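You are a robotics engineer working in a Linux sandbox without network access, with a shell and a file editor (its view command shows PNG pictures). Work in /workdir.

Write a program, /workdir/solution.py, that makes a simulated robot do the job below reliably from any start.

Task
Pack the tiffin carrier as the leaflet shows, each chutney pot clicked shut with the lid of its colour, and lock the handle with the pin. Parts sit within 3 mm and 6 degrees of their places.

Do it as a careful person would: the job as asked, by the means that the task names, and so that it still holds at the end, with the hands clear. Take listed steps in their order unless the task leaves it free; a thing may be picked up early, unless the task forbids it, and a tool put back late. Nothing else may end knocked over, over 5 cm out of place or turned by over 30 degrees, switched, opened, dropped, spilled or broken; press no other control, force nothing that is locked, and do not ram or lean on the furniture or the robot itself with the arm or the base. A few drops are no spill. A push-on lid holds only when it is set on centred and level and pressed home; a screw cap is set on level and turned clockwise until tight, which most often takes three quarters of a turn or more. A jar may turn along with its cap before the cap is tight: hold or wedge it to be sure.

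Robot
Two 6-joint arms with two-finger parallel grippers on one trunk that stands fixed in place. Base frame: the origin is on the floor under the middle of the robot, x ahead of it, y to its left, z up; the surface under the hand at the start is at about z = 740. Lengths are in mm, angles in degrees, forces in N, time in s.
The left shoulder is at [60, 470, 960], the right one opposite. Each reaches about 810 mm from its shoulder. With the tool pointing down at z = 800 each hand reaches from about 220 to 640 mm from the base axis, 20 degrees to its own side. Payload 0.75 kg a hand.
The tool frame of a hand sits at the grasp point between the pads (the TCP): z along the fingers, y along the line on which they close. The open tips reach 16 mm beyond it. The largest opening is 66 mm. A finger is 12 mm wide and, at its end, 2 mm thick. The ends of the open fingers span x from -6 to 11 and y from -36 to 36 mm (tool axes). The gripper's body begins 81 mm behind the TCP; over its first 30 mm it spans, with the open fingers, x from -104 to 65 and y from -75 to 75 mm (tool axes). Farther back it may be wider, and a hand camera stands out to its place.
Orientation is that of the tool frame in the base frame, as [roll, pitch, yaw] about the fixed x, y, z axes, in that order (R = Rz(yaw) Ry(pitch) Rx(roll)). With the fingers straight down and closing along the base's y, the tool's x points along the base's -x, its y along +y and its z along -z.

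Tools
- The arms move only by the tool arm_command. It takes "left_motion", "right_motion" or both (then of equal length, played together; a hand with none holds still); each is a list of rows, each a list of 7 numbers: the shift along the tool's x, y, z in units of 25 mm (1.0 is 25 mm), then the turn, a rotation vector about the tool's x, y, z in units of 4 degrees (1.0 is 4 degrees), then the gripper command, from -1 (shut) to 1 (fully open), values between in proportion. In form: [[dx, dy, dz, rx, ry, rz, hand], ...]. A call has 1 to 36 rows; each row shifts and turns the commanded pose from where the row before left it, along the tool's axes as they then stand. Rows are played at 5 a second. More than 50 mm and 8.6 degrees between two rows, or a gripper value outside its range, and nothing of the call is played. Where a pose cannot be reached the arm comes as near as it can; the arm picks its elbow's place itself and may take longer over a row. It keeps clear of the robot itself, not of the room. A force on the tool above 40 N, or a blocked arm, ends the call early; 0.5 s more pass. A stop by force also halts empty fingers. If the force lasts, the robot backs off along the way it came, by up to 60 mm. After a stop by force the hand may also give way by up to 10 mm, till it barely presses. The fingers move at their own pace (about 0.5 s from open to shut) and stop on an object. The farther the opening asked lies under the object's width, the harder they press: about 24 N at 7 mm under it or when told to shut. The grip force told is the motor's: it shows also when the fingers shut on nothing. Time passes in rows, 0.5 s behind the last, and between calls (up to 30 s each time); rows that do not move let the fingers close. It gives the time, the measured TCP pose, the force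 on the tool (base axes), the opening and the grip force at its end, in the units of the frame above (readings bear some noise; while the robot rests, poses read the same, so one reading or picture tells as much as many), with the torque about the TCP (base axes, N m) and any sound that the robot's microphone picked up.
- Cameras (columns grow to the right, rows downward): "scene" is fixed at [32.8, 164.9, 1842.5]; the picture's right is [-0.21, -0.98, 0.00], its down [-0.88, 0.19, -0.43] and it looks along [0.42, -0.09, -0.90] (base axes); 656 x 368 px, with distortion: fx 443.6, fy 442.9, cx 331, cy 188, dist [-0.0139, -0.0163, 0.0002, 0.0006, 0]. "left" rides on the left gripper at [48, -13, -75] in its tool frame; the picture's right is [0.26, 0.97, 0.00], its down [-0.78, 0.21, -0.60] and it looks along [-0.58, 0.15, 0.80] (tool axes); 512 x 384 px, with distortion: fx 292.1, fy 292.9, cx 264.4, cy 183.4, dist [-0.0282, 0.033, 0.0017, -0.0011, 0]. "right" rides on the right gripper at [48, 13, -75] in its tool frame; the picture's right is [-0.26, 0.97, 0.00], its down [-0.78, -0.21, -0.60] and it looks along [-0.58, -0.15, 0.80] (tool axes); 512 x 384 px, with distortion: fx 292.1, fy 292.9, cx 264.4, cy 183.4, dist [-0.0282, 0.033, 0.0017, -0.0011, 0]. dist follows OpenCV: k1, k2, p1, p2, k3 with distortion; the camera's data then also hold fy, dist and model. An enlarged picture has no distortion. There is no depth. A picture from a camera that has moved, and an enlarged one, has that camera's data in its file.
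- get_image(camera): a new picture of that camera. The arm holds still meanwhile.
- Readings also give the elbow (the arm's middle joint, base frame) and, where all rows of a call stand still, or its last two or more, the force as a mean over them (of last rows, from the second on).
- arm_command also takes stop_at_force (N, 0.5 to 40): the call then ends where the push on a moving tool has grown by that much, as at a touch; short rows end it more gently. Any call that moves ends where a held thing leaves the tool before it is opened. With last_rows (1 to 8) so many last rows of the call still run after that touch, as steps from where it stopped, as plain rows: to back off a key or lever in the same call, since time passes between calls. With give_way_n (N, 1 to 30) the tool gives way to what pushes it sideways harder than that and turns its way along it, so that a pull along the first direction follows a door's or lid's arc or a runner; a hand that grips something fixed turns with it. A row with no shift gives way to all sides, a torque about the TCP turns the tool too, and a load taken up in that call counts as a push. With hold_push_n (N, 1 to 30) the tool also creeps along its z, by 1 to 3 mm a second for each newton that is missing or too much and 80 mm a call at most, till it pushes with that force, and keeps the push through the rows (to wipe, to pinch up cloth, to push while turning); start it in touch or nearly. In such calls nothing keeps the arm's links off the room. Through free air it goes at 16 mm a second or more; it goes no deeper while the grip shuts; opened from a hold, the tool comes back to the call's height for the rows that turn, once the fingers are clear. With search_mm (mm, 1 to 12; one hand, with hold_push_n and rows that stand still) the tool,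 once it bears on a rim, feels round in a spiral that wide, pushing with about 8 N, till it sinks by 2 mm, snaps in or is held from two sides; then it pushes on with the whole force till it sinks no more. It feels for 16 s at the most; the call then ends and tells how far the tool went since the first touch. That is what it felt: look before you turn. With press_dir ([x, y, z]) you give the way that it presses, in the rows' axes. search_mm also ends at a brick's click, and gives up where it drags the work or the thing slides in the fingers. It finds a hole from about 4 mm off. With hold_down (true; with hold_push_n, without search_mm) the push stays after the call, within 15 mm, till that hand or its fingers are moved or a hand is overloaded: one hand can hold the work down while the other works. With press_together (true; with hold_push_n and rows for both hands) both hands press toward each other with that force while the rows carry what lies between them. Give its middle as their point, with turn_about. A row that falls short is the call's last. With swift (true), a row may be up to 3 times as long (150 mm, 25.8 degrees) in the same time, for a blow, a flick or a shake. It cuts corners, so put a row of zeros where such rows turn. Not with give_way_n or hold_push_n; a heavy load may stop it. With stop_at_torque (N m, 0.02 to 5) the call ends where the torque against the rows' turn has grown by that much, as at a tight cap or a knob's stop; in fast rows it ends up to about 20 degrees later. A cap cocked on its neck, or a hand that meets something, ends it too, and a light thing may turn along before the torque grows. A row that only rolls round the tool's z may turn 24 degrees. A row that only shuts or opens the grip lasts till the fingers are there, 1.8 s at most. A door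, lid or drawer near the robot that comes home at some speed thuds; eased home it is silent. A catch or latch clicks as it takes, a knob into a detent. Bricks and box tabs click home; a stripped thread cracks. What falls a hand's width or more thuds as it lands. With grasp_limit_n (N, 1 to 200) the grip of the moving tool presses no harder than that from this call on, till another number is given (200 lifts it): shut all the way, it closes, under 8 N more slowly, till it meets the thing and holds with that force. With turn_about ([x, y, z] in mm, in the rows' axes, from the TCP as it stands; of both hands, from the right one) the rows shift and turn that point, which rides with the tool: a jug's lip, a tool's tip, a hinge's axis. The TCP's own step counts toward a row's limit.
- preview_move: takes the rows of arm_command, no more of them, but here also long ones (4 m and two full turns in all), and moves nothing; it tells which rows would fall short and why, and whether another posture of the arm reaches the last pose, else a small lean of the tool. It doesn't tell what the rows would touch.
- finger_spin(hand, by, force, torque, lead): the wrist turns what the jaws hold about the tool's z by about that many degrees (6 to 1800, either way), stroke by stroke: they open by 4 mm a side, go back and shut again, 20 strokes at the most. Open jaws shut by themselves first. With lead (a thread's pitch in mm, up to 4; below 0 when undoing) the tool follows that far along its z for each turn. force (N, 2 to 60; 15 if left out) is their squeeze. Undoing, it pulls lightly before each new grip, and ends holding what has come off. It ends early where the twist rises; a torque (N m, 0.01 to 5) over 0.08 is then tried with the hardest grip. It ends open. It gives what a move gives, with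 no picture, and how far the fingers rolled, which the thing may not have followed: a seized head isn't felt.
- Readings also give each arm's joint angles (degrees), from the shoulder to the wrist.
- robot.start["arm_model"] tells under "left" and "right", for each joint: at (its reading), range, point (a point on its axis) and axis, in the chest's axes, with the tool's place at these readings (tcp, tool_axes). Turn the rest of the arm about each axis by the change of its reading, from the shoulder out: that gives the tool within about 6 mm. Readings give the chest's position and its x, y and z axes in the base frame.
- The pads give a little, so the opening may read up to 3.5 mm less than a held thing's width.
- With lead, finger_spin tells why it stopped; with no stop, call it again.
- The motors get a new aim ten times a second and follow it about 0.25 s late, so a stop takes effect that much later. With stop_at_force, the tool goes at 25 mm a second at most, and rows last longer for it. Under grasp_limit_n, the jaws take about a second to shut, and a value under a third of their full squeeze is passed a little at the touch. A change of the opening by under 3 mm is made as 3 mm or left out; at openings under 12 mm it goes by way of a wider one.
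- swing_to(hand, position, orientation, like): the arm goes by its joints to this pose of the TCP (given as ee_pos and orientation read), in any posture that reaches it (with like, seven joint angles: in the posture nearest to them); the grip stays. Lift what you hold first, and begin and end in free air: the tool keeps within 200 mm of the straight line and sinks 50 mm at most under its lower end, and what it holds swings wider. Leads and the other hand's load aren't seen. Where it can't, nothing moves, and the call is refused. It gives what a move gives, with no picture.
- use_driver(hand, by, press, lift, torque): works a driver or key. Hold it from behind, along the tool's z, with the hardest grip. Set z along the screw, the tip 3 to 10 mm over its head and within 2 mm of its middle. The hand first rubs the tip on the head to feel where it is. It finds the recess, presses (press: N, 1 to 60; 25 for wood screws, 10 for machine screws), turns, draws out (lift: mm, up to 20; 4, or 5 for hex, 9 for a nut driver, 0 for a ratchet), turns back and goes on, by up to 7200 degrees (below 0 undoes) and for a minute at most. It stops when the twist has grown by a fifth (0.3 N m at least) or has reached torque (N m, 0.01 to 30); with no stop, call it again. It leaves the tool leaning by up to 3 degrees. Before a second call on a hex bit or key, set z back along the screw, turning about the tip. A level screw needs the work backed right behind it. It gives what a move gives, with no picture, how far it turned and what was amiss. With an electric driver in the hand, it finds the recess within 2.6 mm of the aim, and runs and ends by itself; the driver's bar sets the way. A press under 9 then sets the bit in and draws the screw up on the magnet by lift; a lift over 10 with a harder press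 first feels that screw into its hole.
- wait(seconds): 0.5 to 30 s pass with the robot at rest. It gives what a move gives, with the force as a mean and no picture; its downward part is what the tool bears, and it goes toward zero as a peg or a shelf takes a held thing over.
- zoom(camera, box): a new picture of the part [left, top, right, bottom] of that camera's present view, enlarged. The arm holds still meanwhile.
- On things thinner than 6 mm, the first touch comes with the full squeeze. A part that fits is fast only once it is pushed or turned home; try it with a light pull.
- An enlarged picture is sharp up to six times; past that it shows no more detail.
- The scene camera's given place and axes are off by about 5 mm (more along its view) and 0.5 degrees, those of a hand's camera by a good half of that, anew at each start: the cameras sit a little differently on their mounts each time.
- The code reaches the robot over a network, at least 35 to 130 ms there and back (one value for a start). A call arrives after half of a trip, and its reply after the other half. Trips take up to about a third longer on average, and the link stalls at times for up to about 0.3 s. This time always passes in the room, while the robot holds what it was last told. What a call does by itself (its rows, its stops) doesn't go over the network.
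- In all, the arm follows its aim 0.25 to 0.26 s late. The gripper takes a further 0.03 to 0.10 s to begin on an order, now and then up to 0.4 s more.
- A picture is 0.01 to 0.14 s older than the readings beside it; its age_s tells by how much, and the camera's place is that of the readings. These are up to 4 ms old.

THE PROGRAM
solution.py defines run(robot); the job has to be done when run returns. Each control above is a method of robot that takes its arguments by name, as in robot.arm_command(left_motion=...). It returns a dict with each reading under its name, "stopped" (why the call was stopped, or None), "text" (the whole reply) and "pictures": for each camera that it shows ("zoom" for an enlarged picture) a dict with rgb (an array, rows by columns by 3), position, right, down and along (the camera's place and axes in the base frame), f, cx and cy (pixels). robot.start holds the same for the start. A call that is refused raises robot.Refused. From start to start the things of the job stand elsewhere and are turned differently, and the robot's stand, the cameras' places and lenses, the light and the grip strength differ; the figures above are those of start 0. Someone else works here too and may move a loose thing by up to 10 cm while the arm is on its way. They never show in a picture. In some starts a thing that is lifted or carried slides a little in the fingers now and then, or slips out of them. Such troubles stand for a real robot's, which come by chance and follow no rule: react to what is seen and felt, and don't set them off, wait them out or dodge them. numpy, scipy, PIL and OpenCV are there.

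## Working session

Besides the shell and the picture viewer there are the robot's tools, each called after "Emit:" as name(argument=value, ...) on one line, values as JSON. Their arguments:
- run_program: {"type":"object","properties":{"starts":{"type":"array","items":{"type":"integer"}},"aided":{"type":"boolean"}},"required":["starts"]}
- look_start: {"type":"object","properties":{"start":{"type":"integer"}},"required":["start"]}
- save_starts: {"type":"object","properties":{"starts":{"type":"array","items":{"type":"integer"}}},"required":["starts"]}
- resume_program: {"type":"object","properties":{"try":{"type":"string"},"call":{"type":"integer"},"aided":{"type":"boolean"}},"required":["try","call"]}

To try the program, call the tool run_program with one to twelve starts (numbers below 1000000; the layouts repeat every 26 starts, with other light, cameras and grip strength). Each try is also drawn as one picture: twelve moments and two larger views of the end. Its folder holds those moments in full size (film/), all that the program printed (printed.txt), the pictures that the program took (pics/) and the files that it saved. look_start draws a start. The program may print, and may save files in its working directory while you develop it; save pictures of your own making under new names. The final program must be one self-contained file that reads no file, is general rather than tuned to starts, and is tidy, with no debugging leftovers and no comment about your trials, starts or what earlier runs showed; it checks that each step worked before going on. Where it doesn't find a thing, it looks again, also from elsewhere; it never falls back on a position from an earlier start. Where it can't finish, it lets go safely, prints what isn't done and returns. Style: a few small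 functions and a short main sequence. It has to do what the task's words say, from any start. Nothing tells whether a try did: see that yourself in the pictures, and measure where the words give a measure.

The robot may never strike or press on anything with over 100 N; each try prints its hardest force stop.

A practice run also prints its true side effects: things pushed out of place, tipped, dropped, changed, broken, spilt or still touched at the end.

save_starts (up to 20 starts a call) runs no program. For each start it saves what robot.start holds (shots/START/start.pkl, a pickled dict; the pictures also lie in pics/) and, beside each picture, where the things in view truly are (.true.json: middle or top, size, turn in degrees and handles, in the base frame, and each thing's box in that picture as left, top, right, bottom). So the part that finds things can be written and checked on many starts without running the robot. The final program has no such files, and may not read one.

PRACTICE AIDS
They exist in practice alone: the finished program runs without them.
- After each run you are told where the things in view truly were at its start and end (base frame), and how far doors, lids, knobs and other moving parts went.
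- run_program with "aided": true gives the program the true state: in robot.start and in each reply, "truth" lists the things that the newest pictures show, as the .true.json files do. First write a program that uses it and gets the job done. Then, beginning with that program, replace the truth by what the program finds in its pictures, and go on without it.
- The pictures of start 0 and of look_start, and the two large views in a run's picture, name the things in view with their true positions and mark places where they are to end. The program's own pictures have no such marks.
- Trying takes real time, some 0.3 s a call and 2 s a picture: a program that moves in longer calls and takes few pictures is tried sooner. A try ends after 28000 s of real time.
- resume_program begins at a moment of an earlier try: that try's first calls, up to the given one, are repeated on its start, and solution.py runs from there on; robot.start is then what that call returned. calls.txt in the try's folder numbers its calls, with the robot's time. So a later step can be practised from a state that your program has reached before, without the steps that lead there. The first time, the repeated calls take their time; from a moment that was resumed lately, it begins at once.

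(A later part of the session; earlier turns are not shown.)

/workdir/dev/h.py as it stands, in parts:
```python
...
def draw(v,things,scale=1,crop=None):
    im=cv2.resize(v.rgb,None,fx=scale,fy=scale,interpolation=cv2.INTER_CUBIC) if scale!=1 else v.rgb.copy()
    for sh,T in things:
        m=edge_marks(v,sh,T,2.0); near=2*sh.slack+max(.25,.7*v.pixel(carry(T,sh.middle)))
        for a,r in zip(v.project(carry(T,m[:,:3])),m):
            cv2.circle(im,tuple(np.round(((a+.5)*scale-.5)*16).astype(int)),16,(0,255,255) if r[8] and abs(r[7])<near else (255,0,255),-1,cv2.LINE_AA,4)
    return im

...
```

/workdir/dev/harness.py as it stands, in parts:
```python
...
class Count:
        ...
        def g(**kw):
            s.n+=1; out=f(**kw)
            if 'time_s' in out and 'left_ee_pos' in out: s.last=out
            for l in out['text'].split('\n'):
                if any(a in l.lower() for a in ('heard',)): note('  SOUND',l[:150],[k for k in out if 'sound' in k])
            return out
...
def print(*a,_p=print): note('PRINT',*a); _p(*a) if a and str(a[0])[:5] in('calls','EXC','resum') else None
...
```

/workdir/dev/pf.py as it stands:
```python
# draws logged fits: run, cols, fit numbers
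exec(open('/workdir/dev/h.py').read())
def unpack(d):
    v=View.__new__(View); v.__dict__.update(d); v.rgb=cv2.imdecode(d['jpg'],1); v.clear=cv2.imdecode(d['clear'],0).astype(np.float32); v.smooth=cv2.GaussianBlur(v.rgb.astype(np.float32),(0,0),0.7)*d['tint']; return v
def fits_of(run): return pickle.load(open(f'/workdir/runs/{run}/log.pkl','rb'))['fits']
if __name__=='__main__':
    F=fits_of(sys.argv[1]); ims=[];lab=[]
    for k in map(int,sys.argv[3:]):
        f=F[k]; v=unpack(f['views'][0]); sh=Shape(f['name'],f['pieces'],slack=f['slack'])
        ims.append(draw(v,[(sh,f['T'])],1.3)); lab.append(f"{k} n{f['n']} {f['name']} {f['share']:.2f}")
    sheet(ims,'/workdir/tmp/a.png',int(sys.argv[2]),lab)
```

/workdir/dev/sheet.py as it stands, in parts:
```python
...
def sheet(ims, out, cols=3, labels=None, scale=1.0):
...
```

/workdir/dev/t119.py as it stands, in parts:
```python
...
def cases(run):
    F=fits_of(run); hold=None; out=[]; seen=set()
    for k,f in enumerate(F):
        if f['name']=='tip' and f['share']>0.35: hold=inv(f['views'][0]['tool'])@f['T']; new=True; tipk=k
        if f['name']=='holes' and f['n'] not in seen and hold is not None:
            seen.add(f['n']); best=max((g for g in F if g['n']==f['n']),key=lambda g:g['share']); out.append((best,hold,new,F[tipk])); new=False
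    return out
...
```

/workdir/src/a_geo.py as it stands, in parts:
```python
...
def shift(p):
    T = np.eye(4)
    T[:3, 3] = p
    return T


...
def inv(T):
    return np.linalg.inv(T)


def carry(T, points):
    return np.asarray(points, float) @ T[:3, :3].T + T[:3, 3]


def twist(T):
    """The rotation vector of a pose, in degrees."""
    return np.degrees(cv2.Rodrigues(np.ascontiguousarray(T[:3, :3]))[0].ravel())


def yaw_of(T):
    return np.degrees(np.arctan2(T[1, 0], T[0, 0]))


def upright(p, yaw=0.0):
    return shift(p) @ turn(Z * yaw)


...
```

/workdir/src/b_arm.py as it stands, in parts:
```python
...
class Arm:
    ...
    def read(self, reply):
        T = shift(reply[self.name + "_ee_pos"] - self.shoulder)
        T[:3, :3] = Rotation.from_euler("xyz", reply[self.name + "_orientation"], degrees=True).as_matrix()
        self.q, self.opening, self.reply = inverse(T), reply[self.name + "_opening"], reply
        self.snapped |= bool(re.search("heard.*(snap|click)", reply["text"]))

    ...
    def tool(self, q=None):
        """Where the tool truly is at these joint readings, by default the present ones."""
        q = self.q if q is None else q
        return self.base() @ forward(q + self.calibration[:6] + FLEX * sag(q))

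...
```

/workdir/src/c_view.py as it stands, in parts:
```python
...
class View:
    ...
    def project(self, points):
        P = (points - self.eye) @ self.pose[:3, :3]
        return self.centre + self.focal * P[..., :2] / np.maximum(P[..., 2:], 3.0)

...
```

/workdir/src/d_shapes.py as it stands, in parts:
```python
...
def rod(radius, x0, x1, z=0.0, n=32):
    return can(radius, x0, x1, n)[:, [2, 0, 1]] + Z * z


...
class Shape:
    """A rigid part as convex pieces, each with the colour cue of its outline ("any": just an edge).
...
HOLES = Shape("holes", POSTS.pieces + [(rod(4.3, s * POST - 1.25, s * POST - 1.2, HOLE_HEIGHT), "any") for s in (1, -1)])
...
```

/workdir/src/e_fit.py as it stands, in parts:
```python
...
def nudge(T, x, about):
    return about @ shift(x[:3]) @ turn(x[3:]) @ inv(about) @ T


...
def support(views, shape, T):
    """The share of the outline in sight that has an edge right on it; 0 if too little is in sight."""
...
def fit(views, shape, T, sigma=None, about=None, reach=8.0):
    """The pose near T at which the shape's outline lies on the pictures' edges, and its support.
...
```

View /workdir/tmp/a.png

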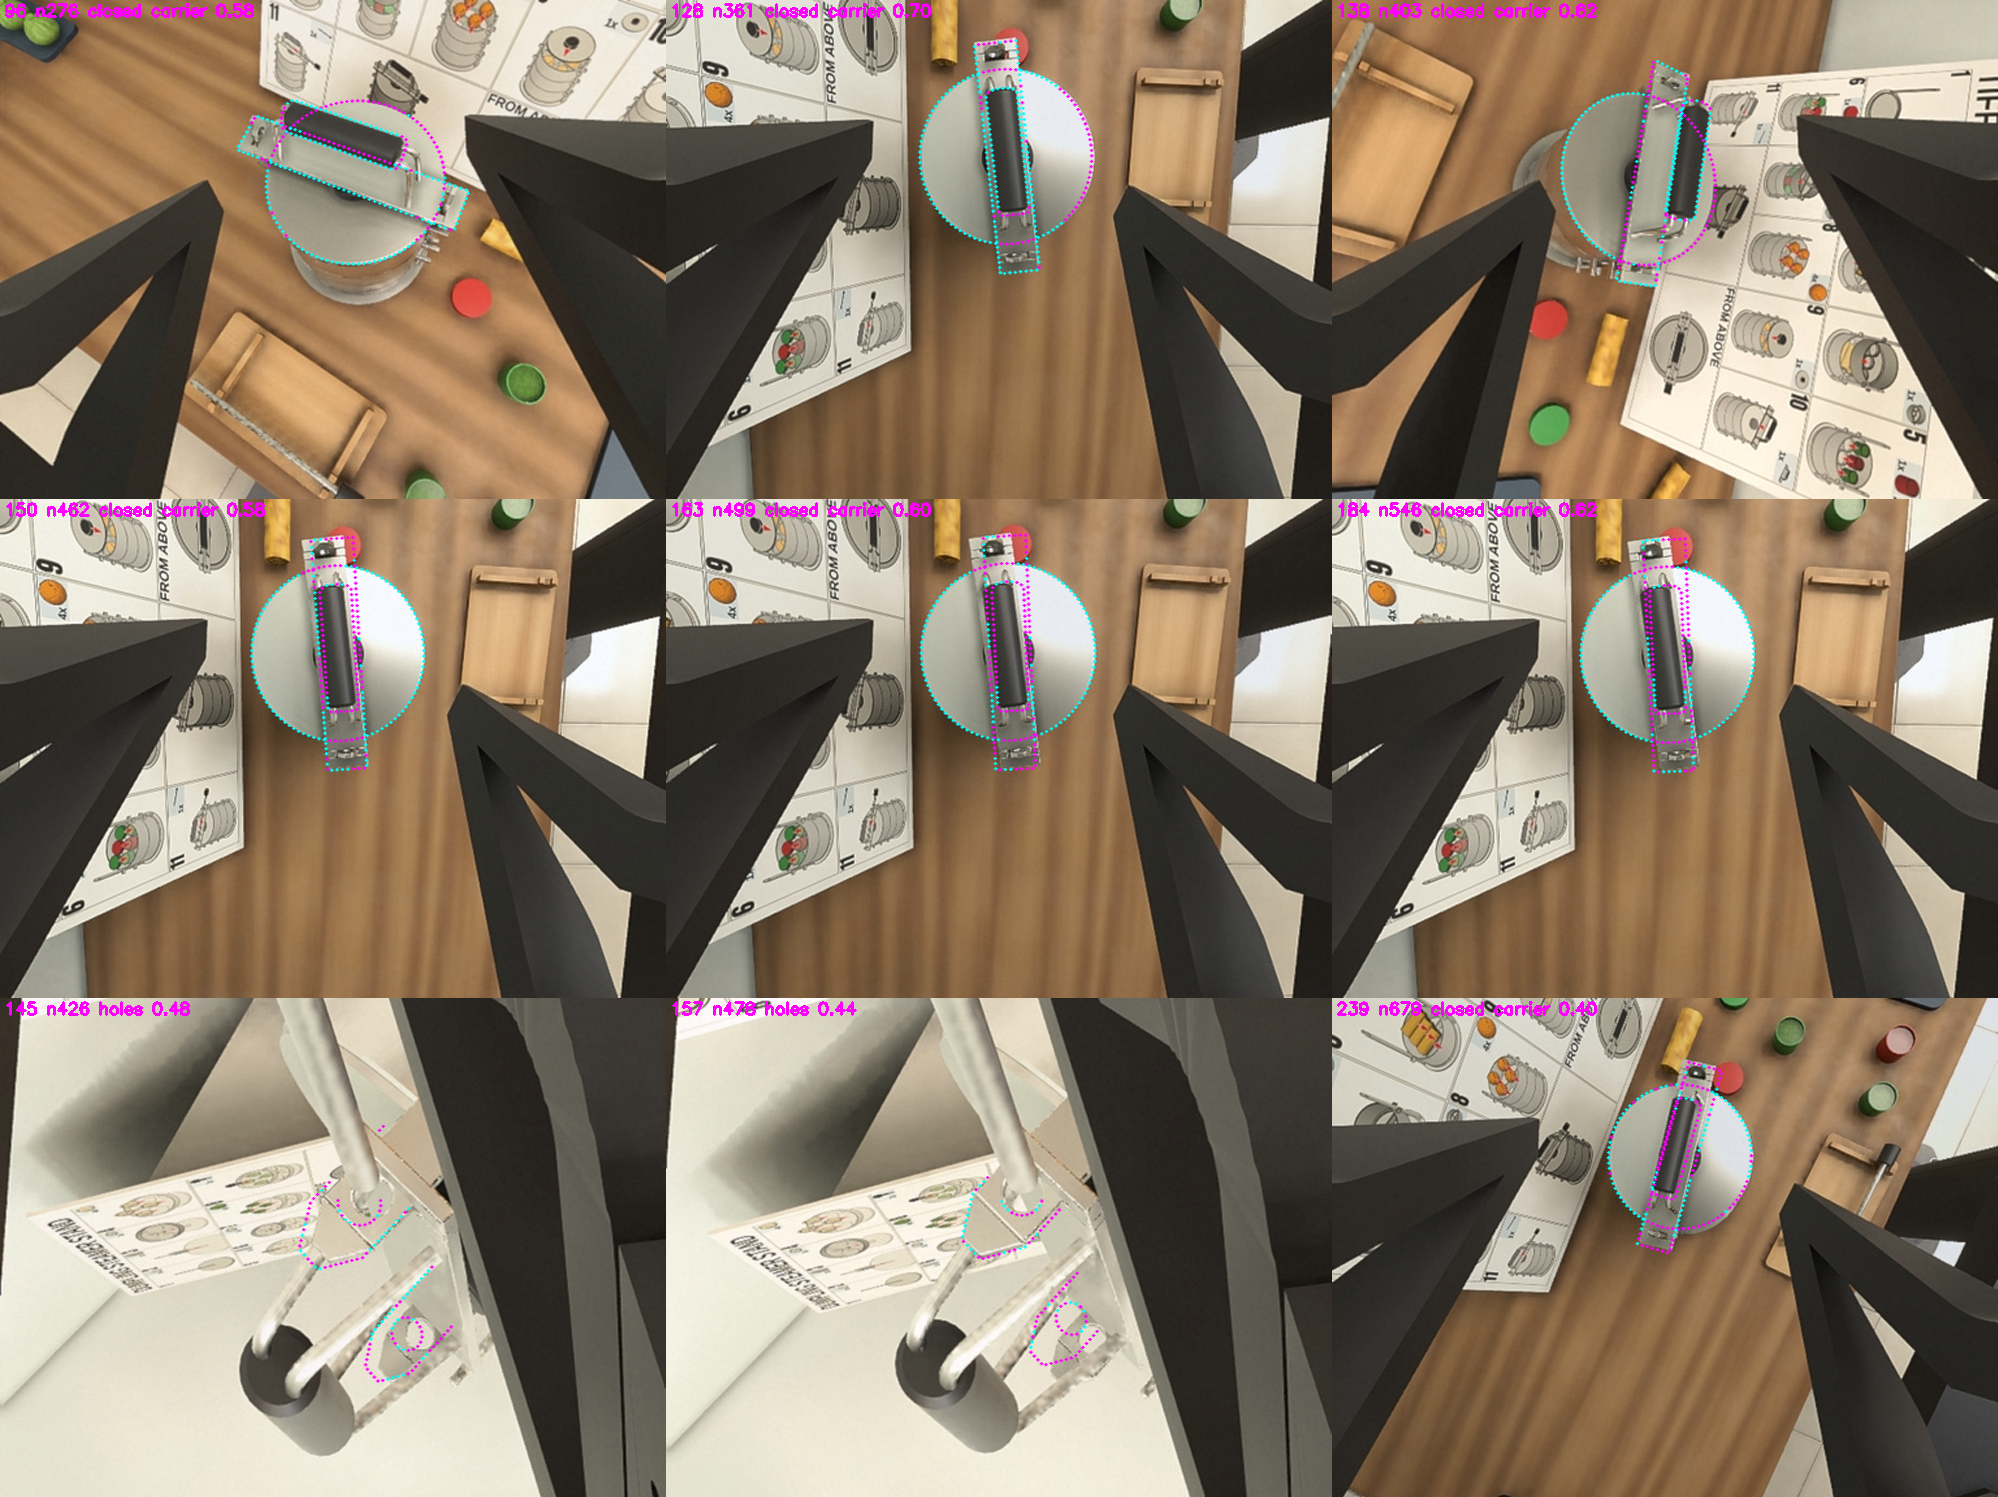

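```bash
cd /workdir; cat > dev/t121.py <<'P'
exec(open('/workdir/dev/t119.py').read().split("\nif __name__")[0])
END=Shape("tip",[(np.vstack([rod(3,50,77),rod(1.6,79,80)]),"any")],slack=0.05)
GHOST=Shape("tip",[(rod(3,88,105),"any")],slack=0.05)
def locate(v,tool,hold):
    pads=tool@shift([2,0,14]); out=[]
    for p in np.arange(-7,7.1,0.5):
        T,s=fit([v],END,nudge(tool@hold,p*np.eye(6)[4],pads),[0,0,0,0,0.2,0.5],pads,reach=2.2)
        out.append((s-0.5*support([v],GHOST,T)-0.01*abs(p),s,p,T))
    return sorted(out,key=lambda o:-o[0])
ims=[];lab=[]; t=time.time()
for run in sys.argv[1:]:
    for f,hold,new,tf in cases(run):
        v=unpack(f['views'][0]); v.clear[:]=1; tool=f['views'][0]['tool']; o=locate(v,tool,hold); P=o[0][3]; im=draw(v,[(END,P)],1.1)
        u=(v.project(carry(tool@hold,[[70,0,0]]))[0]*1.1).astype(int); im=np.pad(im,((300,300),(300,300),(0,0)))[u[1]+300-150:u[1]+300+80,u[0]+300-110:u[0]+300+85]
        ims.append(np.ascontiguousarray(im)); lab.append(f"{run[-3:]} {f['n']} {o[0][1]:.2f} {o[0][2]:.1f}")
print(len(ims),time.time()-t); sheet(ims[:60],'/workdir/tmp/a.png',10,lab[:60])
P
python3 dev/t121.py 036_start200 036_start190 036_start192 036_start197 035_start164 035_start166 035_start171 035_start172 035_start178 035_start174
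```

```text
36 5.585500240325928
```

View /workdir/tmp/a.png

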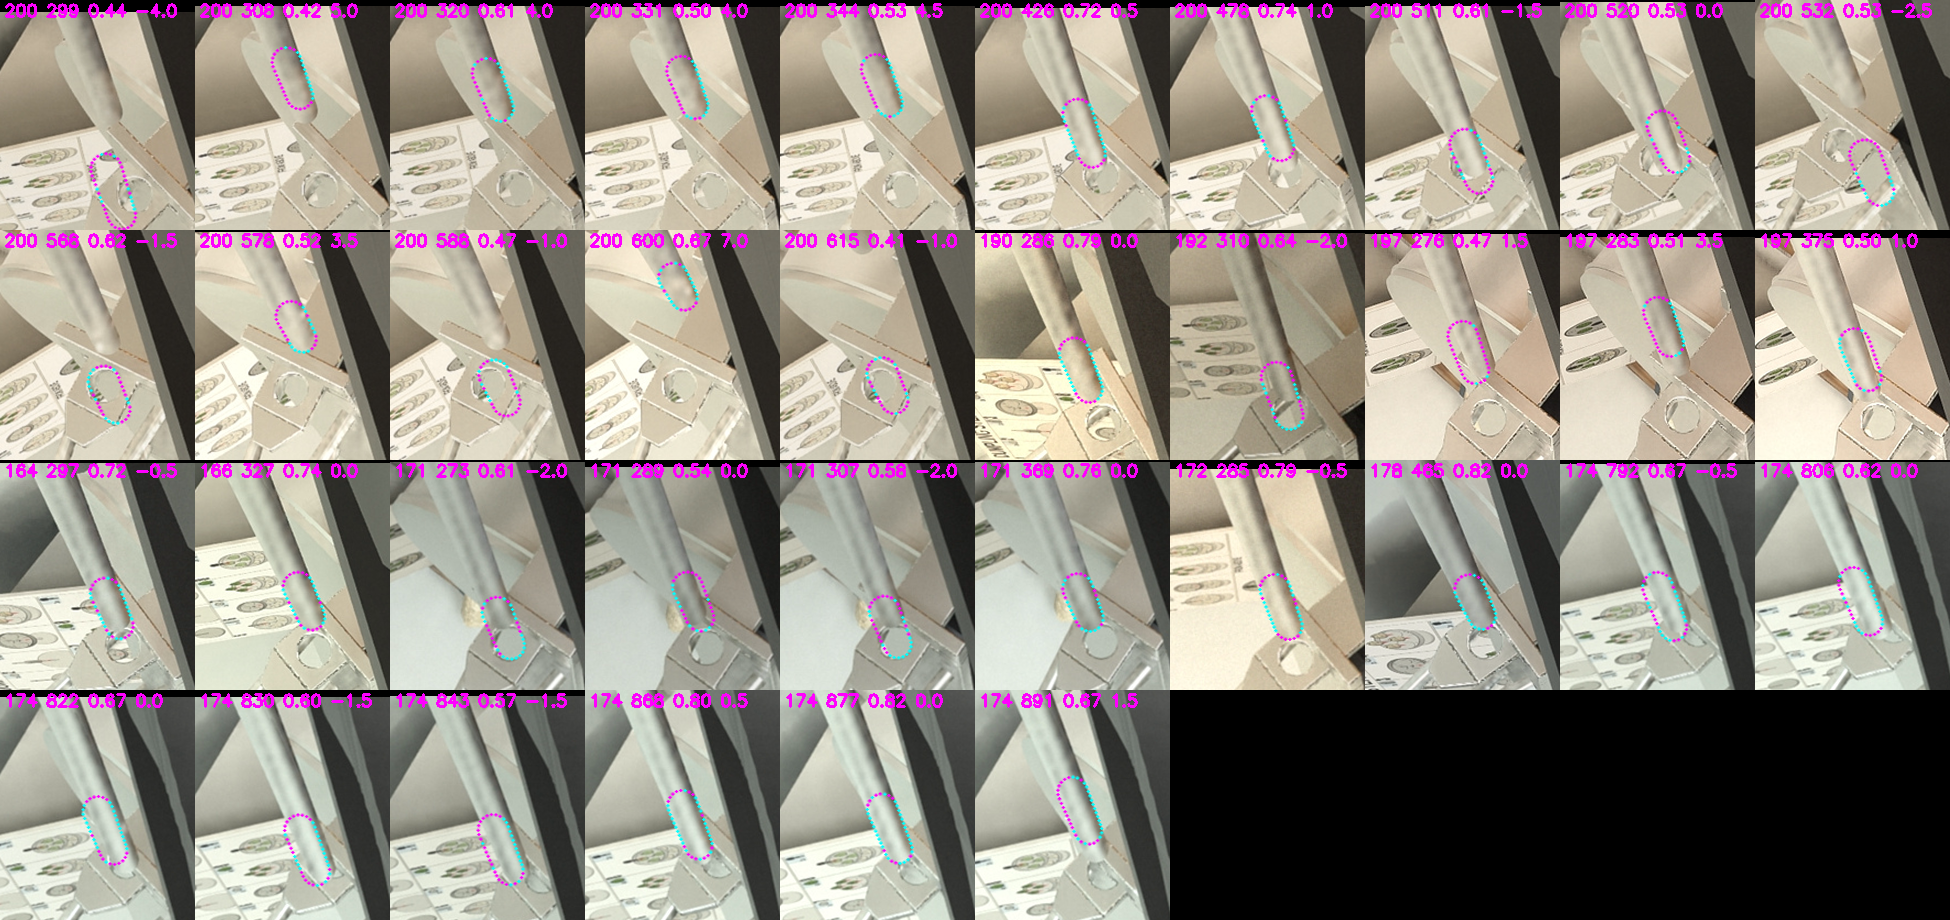

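```bash
cd /workdir; cat > dev/t122.py <<'P'
exec(open('/workdir/dev/t119.py').read().split("\nif __name__")[0])
ims=[];lab=[]; t=time.time()
starts=[upright([0,y,z],yaw) for y in range(-6,7,2) for z in (-2.5,0,2.5) for yaw in (-4,-2,0,2,4)]
for run in sys.argv[1:]:
    F=fits_of(run)
    for f,hold,new,tf in cases(run):
        if not new and f['share']>0.6: continue
        v=unpack(f['views'][0]); C=[g for g in F if g['n']==f['n']][2]['T0']
        fits=[fit([v],HOLES,C@s,[0.7,1.2,1,0,0,0.8],reach=2.2) for s in starts]
        moved=lambda T: np.linalg.norm(carry(T-C,HOLES.corners),axis=1).mean()
        fits.sort(key=lambda p:-(p[1]-0.015*moved(p[0]))); P,s=fits[0]
        other=next(p for p in fits if np.linalg.norm(carry(p[0]-P,HOLES.corners),axis=1).max()>2.5)
        d=inv(C)@P; print(run[-3:],f['n'],'old',round(f['share'],2),'new',round(s,2),d[:3,3],twist(d)[2].round(1),'abs',P[:3,3],round(yaw_of(P),1),'next',round(other[1],2))
        im=draw(v,[(HOLES,P)],1.1); u=(v.project(carry(P,[[-30,0,160]]))[0]*1.1).astype(int); im=np.pad(im,((300,300),(300,300),(0,0)))[u[1]+300-110:u[1]+300+150,u[0]+300-110:u[0]+300+110]
        ims.append(np.ascontiguousarray(im)); lab.append(f"{run[-3:]} {f['n']} {s:.2f}")
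print(len(ims),time.time()-t); sheet(ims[:60],'/workdir/tmp/a.png',9,lab[:60])
P
python3 dev/t122.py 036_start200 036_start190 036_start192 036_start197 035_start164 035_start166 035_start171 035_start172 035_start178 035_start174
```

```text
200 299 old 0.72 new 0.73 [ 0.   1.5 -0.9] 0.5 abs [492.4 189.  739.5] 96.6 next 0.55
200 426 old 0.48 new 0.67 [-0.1 -0.6 -3. ] 0.7 abs [492.5 189.7 739. ] 96.7 next 0.55
200 478 old 0.44 new 0.79 [ 0.1 -0.8 -1.7] 3.7 abs [493.5 190.  739.2] 97.7 next 0.61
200 511 old 0.41 new 0.63 [-0.1 -2.1 -0.6] 4.3 abs [495.9 189.2 740.1] 97.3 next 0.59
200 520 old 0.52 new 0.62 [ 0.   0.6 -0.2] 4.1 abs [493.3 189.2 740.5] 97.1 next 0.55
200 568 old 0.34 new 0.7 [ 0.  -3.4 -2.1] 3.8 abs [497.3 189.2 738.6] 96.5 next 0.7
200 578 old 0.33 new 0.64 [ 0.  -6.  -2.1] 1.7 abs [499.9 189.4 738.5] 94.4 next 0.6
200 588 old 0.36 new 0.71 [-0.  -5.7 -2.4] 2.1 abs [499.6 189.3 738.2] 94.7 next 0.67
200 600 old 0.39 new 0.64 [-0.  -5.6 -2.5] 2.1 abs [499.6 189.3 738.1] 94.8 next 0.61
200 615 old 0.39 new 0.67 [ 0.  -3.6 -2.2] 3.8 abs [497.6 189.3 738.4] 96.5 next 0.67
190 286 old 0.67 new 0.66 [0.  0.3 0.4] -0.5 abs [472.4 236.9 739.7] 89.9 next 0.6
192 310 old 0.75 new 0.76 [ 0.  -0.5  0.8] 0.0 abs [493.3 221.5 740.9] 94.7 next 0.66
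197 276 old 0.61 new 0.65 [0.  0.1 0.2] -0.1 abs [527.8 186.  739.6] 99.4 next 0.57
197 375 old 0.67 new 0.66 [ 0.1  0.2 -0.1] -0.3 abs [527.7 185.6 739.5] 99.2 next 0.56
164 297 old 0.71 new 0.68 [0.  0.7 0.2] -0.1 abs [476.9 238.6 739.8] 90.0 next 0.59
166 327 old 0.59 new 0.56 [0.  1.9 0.8] 0.0 abs [498.6 223.  739.2] 92.4 next 0.52
171 273 old 0.65 new 0.65 [ 0.1 -0.8  0.2] -0.4 abs [533.3 196.  739.9] 100.0 next 0.61
171 369 old 0.75 new 0.75 [ 0.   0.8 -0.7] 0.0 abs [532.9 196.9 739.9] 100.0 next 0.59
172 285 old 0.67 new 0.71 [0.  2.3 1.2] 0.4 abs [487.7 227.5 739. ] 100.6 next 0.54
178 465 old 0.7 new 0.66 [-0.   1.8  0.7] -0.3 abs [538.7 221.3 739.6] 84.9 next 0.59
174 792 old 0.42 new 0.58 [-0.1 -0.5 -0.9] 2.5 abs [487.7 187.2 744.1] 96.9 next 0.51
174 806 old 0.41 new 0.55 [ 0.  -1.4 -2.9] 2.1 abs [488.6 187.4 742.2] 96.6 next 0.48
174 822 old 0.43 new 0.59 [-0.1 -4.4 -3.7] -2.0 abs [491.6 187.5 741.3] 92.4 next 0.58
174 830 old 0.54 new 0.62 [-0.  -0.7 -2.1] 1.9 abs [488.  187.3 743. ] 96.3 next 0.52
174 843 old 0.51 new 0.76 [ 0.   2.7 -2.7] 1.7 abs [488.5 187.3 741.6] 96.2 next 0.71
174 868 old 0.51 new 0.79 [-0.  -0.5 -3.7] 1.7 abs [488.3 187.5 740.9] 95.4 next 0.67
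174 877 old 0.44 new 0.71 [ 0.   1.2 -3.2] 2.0 abs [488.5 187.5 740.9] 95.8 next 0.62
174 891 old 0.42 new 0.79 [-0.   2.  -3.4] 1.6 abs [487.8 187.4 740.6] 95.4 next 0.62
28 41.370394229888916
```

View /workdir/tmp/a.png

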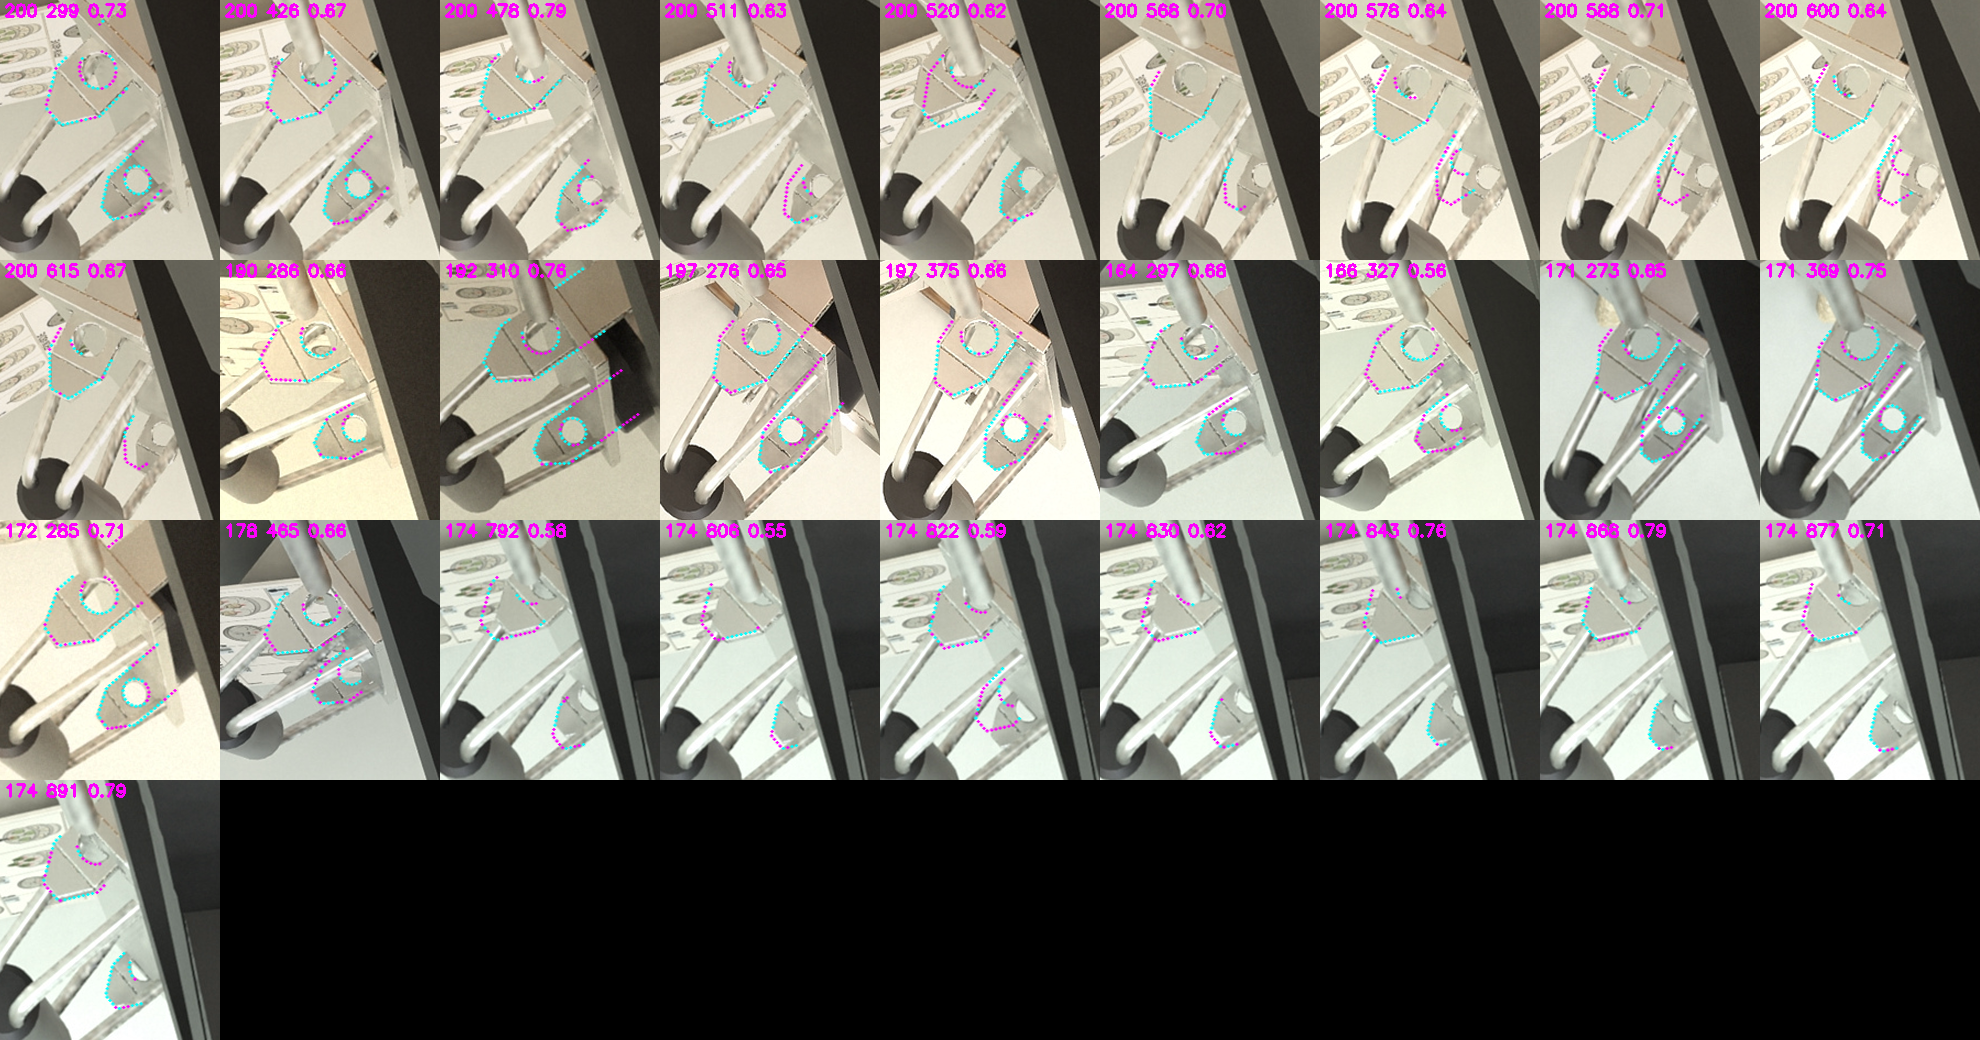

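```bash
cd /workdir; ls; wc -l src/*.py; ls runs | tail -8
```

```text
__pycache__
bak
dev
pics
runs
shots
solution.py
src
start0
tmp
  108 src/a_geo.py
  188 src/b_arm.py
  119 src/c_view.py
  147 src/d_shapes.py
  156 src/e_fit.py
  177 src/f_world.py
  306 src/g_plan.py
  240 src/h_look.py
  314 src/i_hand.py
  178 src/j_job.py
 1933 total
035_start171
035_start172
035_start174
035_start178
036_start190
036_start192
036_start197
036_start200
```

```bash
cd /workdir; cat src/j_job.py
```

```text
# ---------------------------------------------------------------- the job

def leaflet(world):
    """The leaflet's steps in their order: which kind of part goes where."""
    carrier, ribbed, wells, quartered = world.things[:4]
    yield TINS[0], Target(shift(Z * SEAT), carrier)
    for y in (LANE, -LANE, 0):
        yield ROLL, Target(shift([0, y, TIN_FLOOR + ROLL.rest]), ribbed, carrier)
    yield TINS[1], Target(shift(Z * PITCH), ribbed, carrier)
    for colour, x in (("green", -WELL), ("green", WELL), ("red", 0)):
        yield POTS[colour], Target(shift([x, 0, TIN_FLOOR]), wells)
    for colour in ("green", "red"):
        for pot in world.of(POTS[colour]):
            yield CAPS[colour], Target(shift(Z * CAP_HEIGHT), pot)
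    yield TINS[2], Target(shift(Z * PITCH), wells, carrier)
    for x, y in itertools.product((-QUARTER, QUARTER), repeat=2):
        yield LADDOO, Target(shift([x, y, TIN_FLOOR + LADDOO.rest]), quartered, carrier)
    yield LID, Target(shift(Z * PITCH), quartered, carrier)
    yield HANDLE, Target(shift(Z * HANDLE_HEIGHT), carrier)
    yield PIN, Target(shift(Z * HOLE_HEIGHT), carrier)


def misfit(thing, target, across=None, turned=4.5):
    """How far a thing is from its place: 1 is as far as is let pass."""
    shape, worst = thing.shape, 0.0
    across = across or (np.array([2.2, 5.0]) if shape is PIN else 2.4 if shape.small or shape is HANDLE else 1.9)
    tilted = np.inf if shape in (ROLL, LADDOO, PIN) else 1.5 if shape in (LID, *TINS) else 4.5
    for off in (inv(pose) @ thing.pose for pose in target.poses()):
        tilt, yaw = np.degrees(np.arccos(np.clip([off[2, 2], abs(off[0, 0])], -1, 1)))
        worst = max(worst, np.hypot(*off[:2, 3] / across), off[2, 3] / 3.5, tilt / tilted, yaw / turned * bool(shape.period))
    return worst


def seated(world, thing, target):
    """Whether a part is in its place, a pot's lid with a click; each correction widens what is let pass."""
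    if thing.shape in CAPS.values():
        return world.packer.snapped and misfit(thing, target) < 2
    return misfit(thing, target) < 1 + 0.12 * thing.corrections


def inspect(world, arm, thing, target):
    """Measures how a part sits in the carrier; raises Trouble if it is not about in its place."""
    shape, carrier = thing.shape, world.carrier
    view = look_at(world, arm, carry(target.pose(), 0.7 * PIN_HEAD if shape is PIN else shape.middle), 240)
    if thing is not world.top():
        sight_stack(world, view, 3.0)
    views, look, yaw = [into_tin(world, view) if shape.small else view], against_steel(shape), 3 * bool(shape.period)
    fitted = lambda T: fit(views, look, T, [4, 4, 3, 3, 3, yaw], reach=7.0)
    pose, share = fitted(target.pose())
    if shape is PIN and share < 0.58:
        pose, share = max((fitted(target.pose() @ shift(-X * out)) for out in range(0, 65, 8)), key=lambda pair: pair[1])
    if not convincing(shape, share):
        raise Trouble(f"the {thing.name} is not to be seen in its place")
    if pose[2, 2] > np.cos(np.radians(1.5 if shape is LID else 8 if shape in TINS else 4)):
        pose = fit(views, look, upright(pose[:3, 3], yaw_of(pose)), [3, 3, 2, 0, 0, yaw], reach=4.0)[0]
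    thing.pose = pose
    if thing is world.top() and abs((pose - target.pose())[2, 3]) < 8:
        thing.pose = upright([*pose[:2, 3], target.pose()[2, 3]], yaw_of(pose))
        offset, tilt = sight_seat(world, arm, thing)
        if offset is not None:
            world.move_stack(carrier, shift((pose - carrier.pose)[:3, 3] * [1, 1, 0] - offset) @ carrier.pose)
        sight_posts(world, view, POSTS, [0.2, 0.2, 0, 0, 0, 0.7], [turn(Z * degrees) for degrees in range(-4, 5, 2)])
        thing.pose = pose if shape is LID else pose @ turn(tilt)


def move(world, thing, target):
    """Makes the next move of a thing: into its place, or to a spot where it can be taken better. Gives the arm."""
    thing.corrections += inside(world, thing.pose)
    shape, goal = thing.shape, target.pose()
    slight = misfit(thing, target, 9, 3 if shape is PIN else 10) < 1 and shape not in (*POTS.values(), *CAPS.values())
    if slight and shape is ROLL:
        coax(world, world.packer, thing, target)
        return world.packer
    if slight:
        thing.pose = shift((thing.pose - goal)[:3, 3] * [1, 1, 0]) @ goal
    plan = best_plan(world, thing, goal, "slide") if slight else plan_for(world, thing, goal)
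    if plan.grip is None:
        raise Trouble(f"no grip reaches the {thing.name}")
    arm = plan.arm
    park(world, world.other(arm))
    if shape is PIN:
        sight_closed(world, arm)
    if slight:
        slide(world, plan, thing, target)
        return arm
    take(world, plan, thing)
    if plan.target is goal:
        (insert_pin if shape is PIN else put)(world, arm, target)
        thing.pose = target.pose()
    else:
        lay_down(world, arm, plan.target)
        thing.pose = upright([*thing.pose[:2, 3], TABLE + shape.rest], yaw_of(thing.pose))
        arm.set_jaws(WIDEST)
        sight(world, arm.look(), thing)
    return arm


def finish(world, arm, thing, target):
    """Checks a part that lies in the carrier, and clicks it shut if it is a pot's lid."""
    inspect(world, arm, thing, target)
    if thing.shape in CAPS.values() and not arm.snapped and misfit(thing, target) < 2:
        click_shut(world, arm, thing)
        inspect(world, arm, thing, target)
    if seated(world, thing, target):
        thing.pose, thing.packed = upright([*thing.pose[:2, 3], target.pose()[2, 3]], yaw_of(thing.pose)), True


def empty_hand(world, arm):
    """Draws the hand out, and lays what it holds back where it came from, or else where that is easiest."""
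    for attempt in range(5):
        try:
            if arm.load and not arm.holding():
                arm.load.pose, arm.load = arm.tool() @ arm.hold, None
            withdraw(arm)
            if arm.load:
                arm.hold = inv(arm.plan.grip.pose) if attempt else arm.hold
                spots = [*free_spots(world, arm.load, arm, attempt), arm.plan.source] if attempt > 1 else [arm.load.home]
                spot = min(spots, key=lambda pose: Plan(world, arm, arm.load, pose, pose, [arm.plan.grip]).risk)
                lay_down(world, arm, spot, look=not attempt)
            return
        except MISHAPS as why:
            print(why)


def next_part(world, shape):
    """The loose part of this kind to go on with: one that is in the carrier, else the easiest to get."""
    return min((thing for thing in world.of(shape) if not thing.packed), key=lambda thing: (
        np.inf if thing.pose is None else -1 if inside(world, thing.pose)
        else 300 * thing.troubles + np.linalg.norm(thing.pose[:3, 3] - world.packer.shoulder)))


def pack(world, shape, target):
    """Brings one part of this kind into its place; after trouble it looks again and tries anew."""
    world.packer.snapped, lost = False, None
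    for _ in range(20):
        arm, thing = world.packer, lost or next_part(world, shape)
        try:
            if lost or thing.pose is None:
                find_again(world, thing)
                if thing.pose is None or shape.small or not inside(world, thing.pose):
                    find_carrier(world)
                lost, thing = None, next_part(world, shape)
            if thing.pose is None:
                raise Trouble(f"the {thing.name} is not in sight")
            if not seated(world, thing, target):
                arm = move(world, thing, target)
            if inside(world, thing.pose):
                park(world, world.other(arm))
                finish(world, arm, thing, target)
            if thing.packed:
                return
        except MISHAPS as why:
            print(why)
            lost, thing.troubles = thing, thing.troubles + 1
            for arm in world.arms:
                empty_hand(world, arm)
            if thing.troubles > 7 or any(arm.load for arm in world.arms):
                break
    raise Trouble(f"the {shape.name} could not be packed")


def run(robot):
    world = World(robot)
    try:
        survey(world)
        for shape, target in leaflet(world):
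            pack(world, shape, target)
    except MISHAPS as why:
        print(f"Stopped: {why}. Not packed:", ", ".join(thing.name for thing in world.things if not thing.packed))
    else:
        print("The carrier is packed and its handle is locked.")
    for arm in world.arms:
        try:
            park(world, arm)
        except Trouble as why:
            print(why)
```

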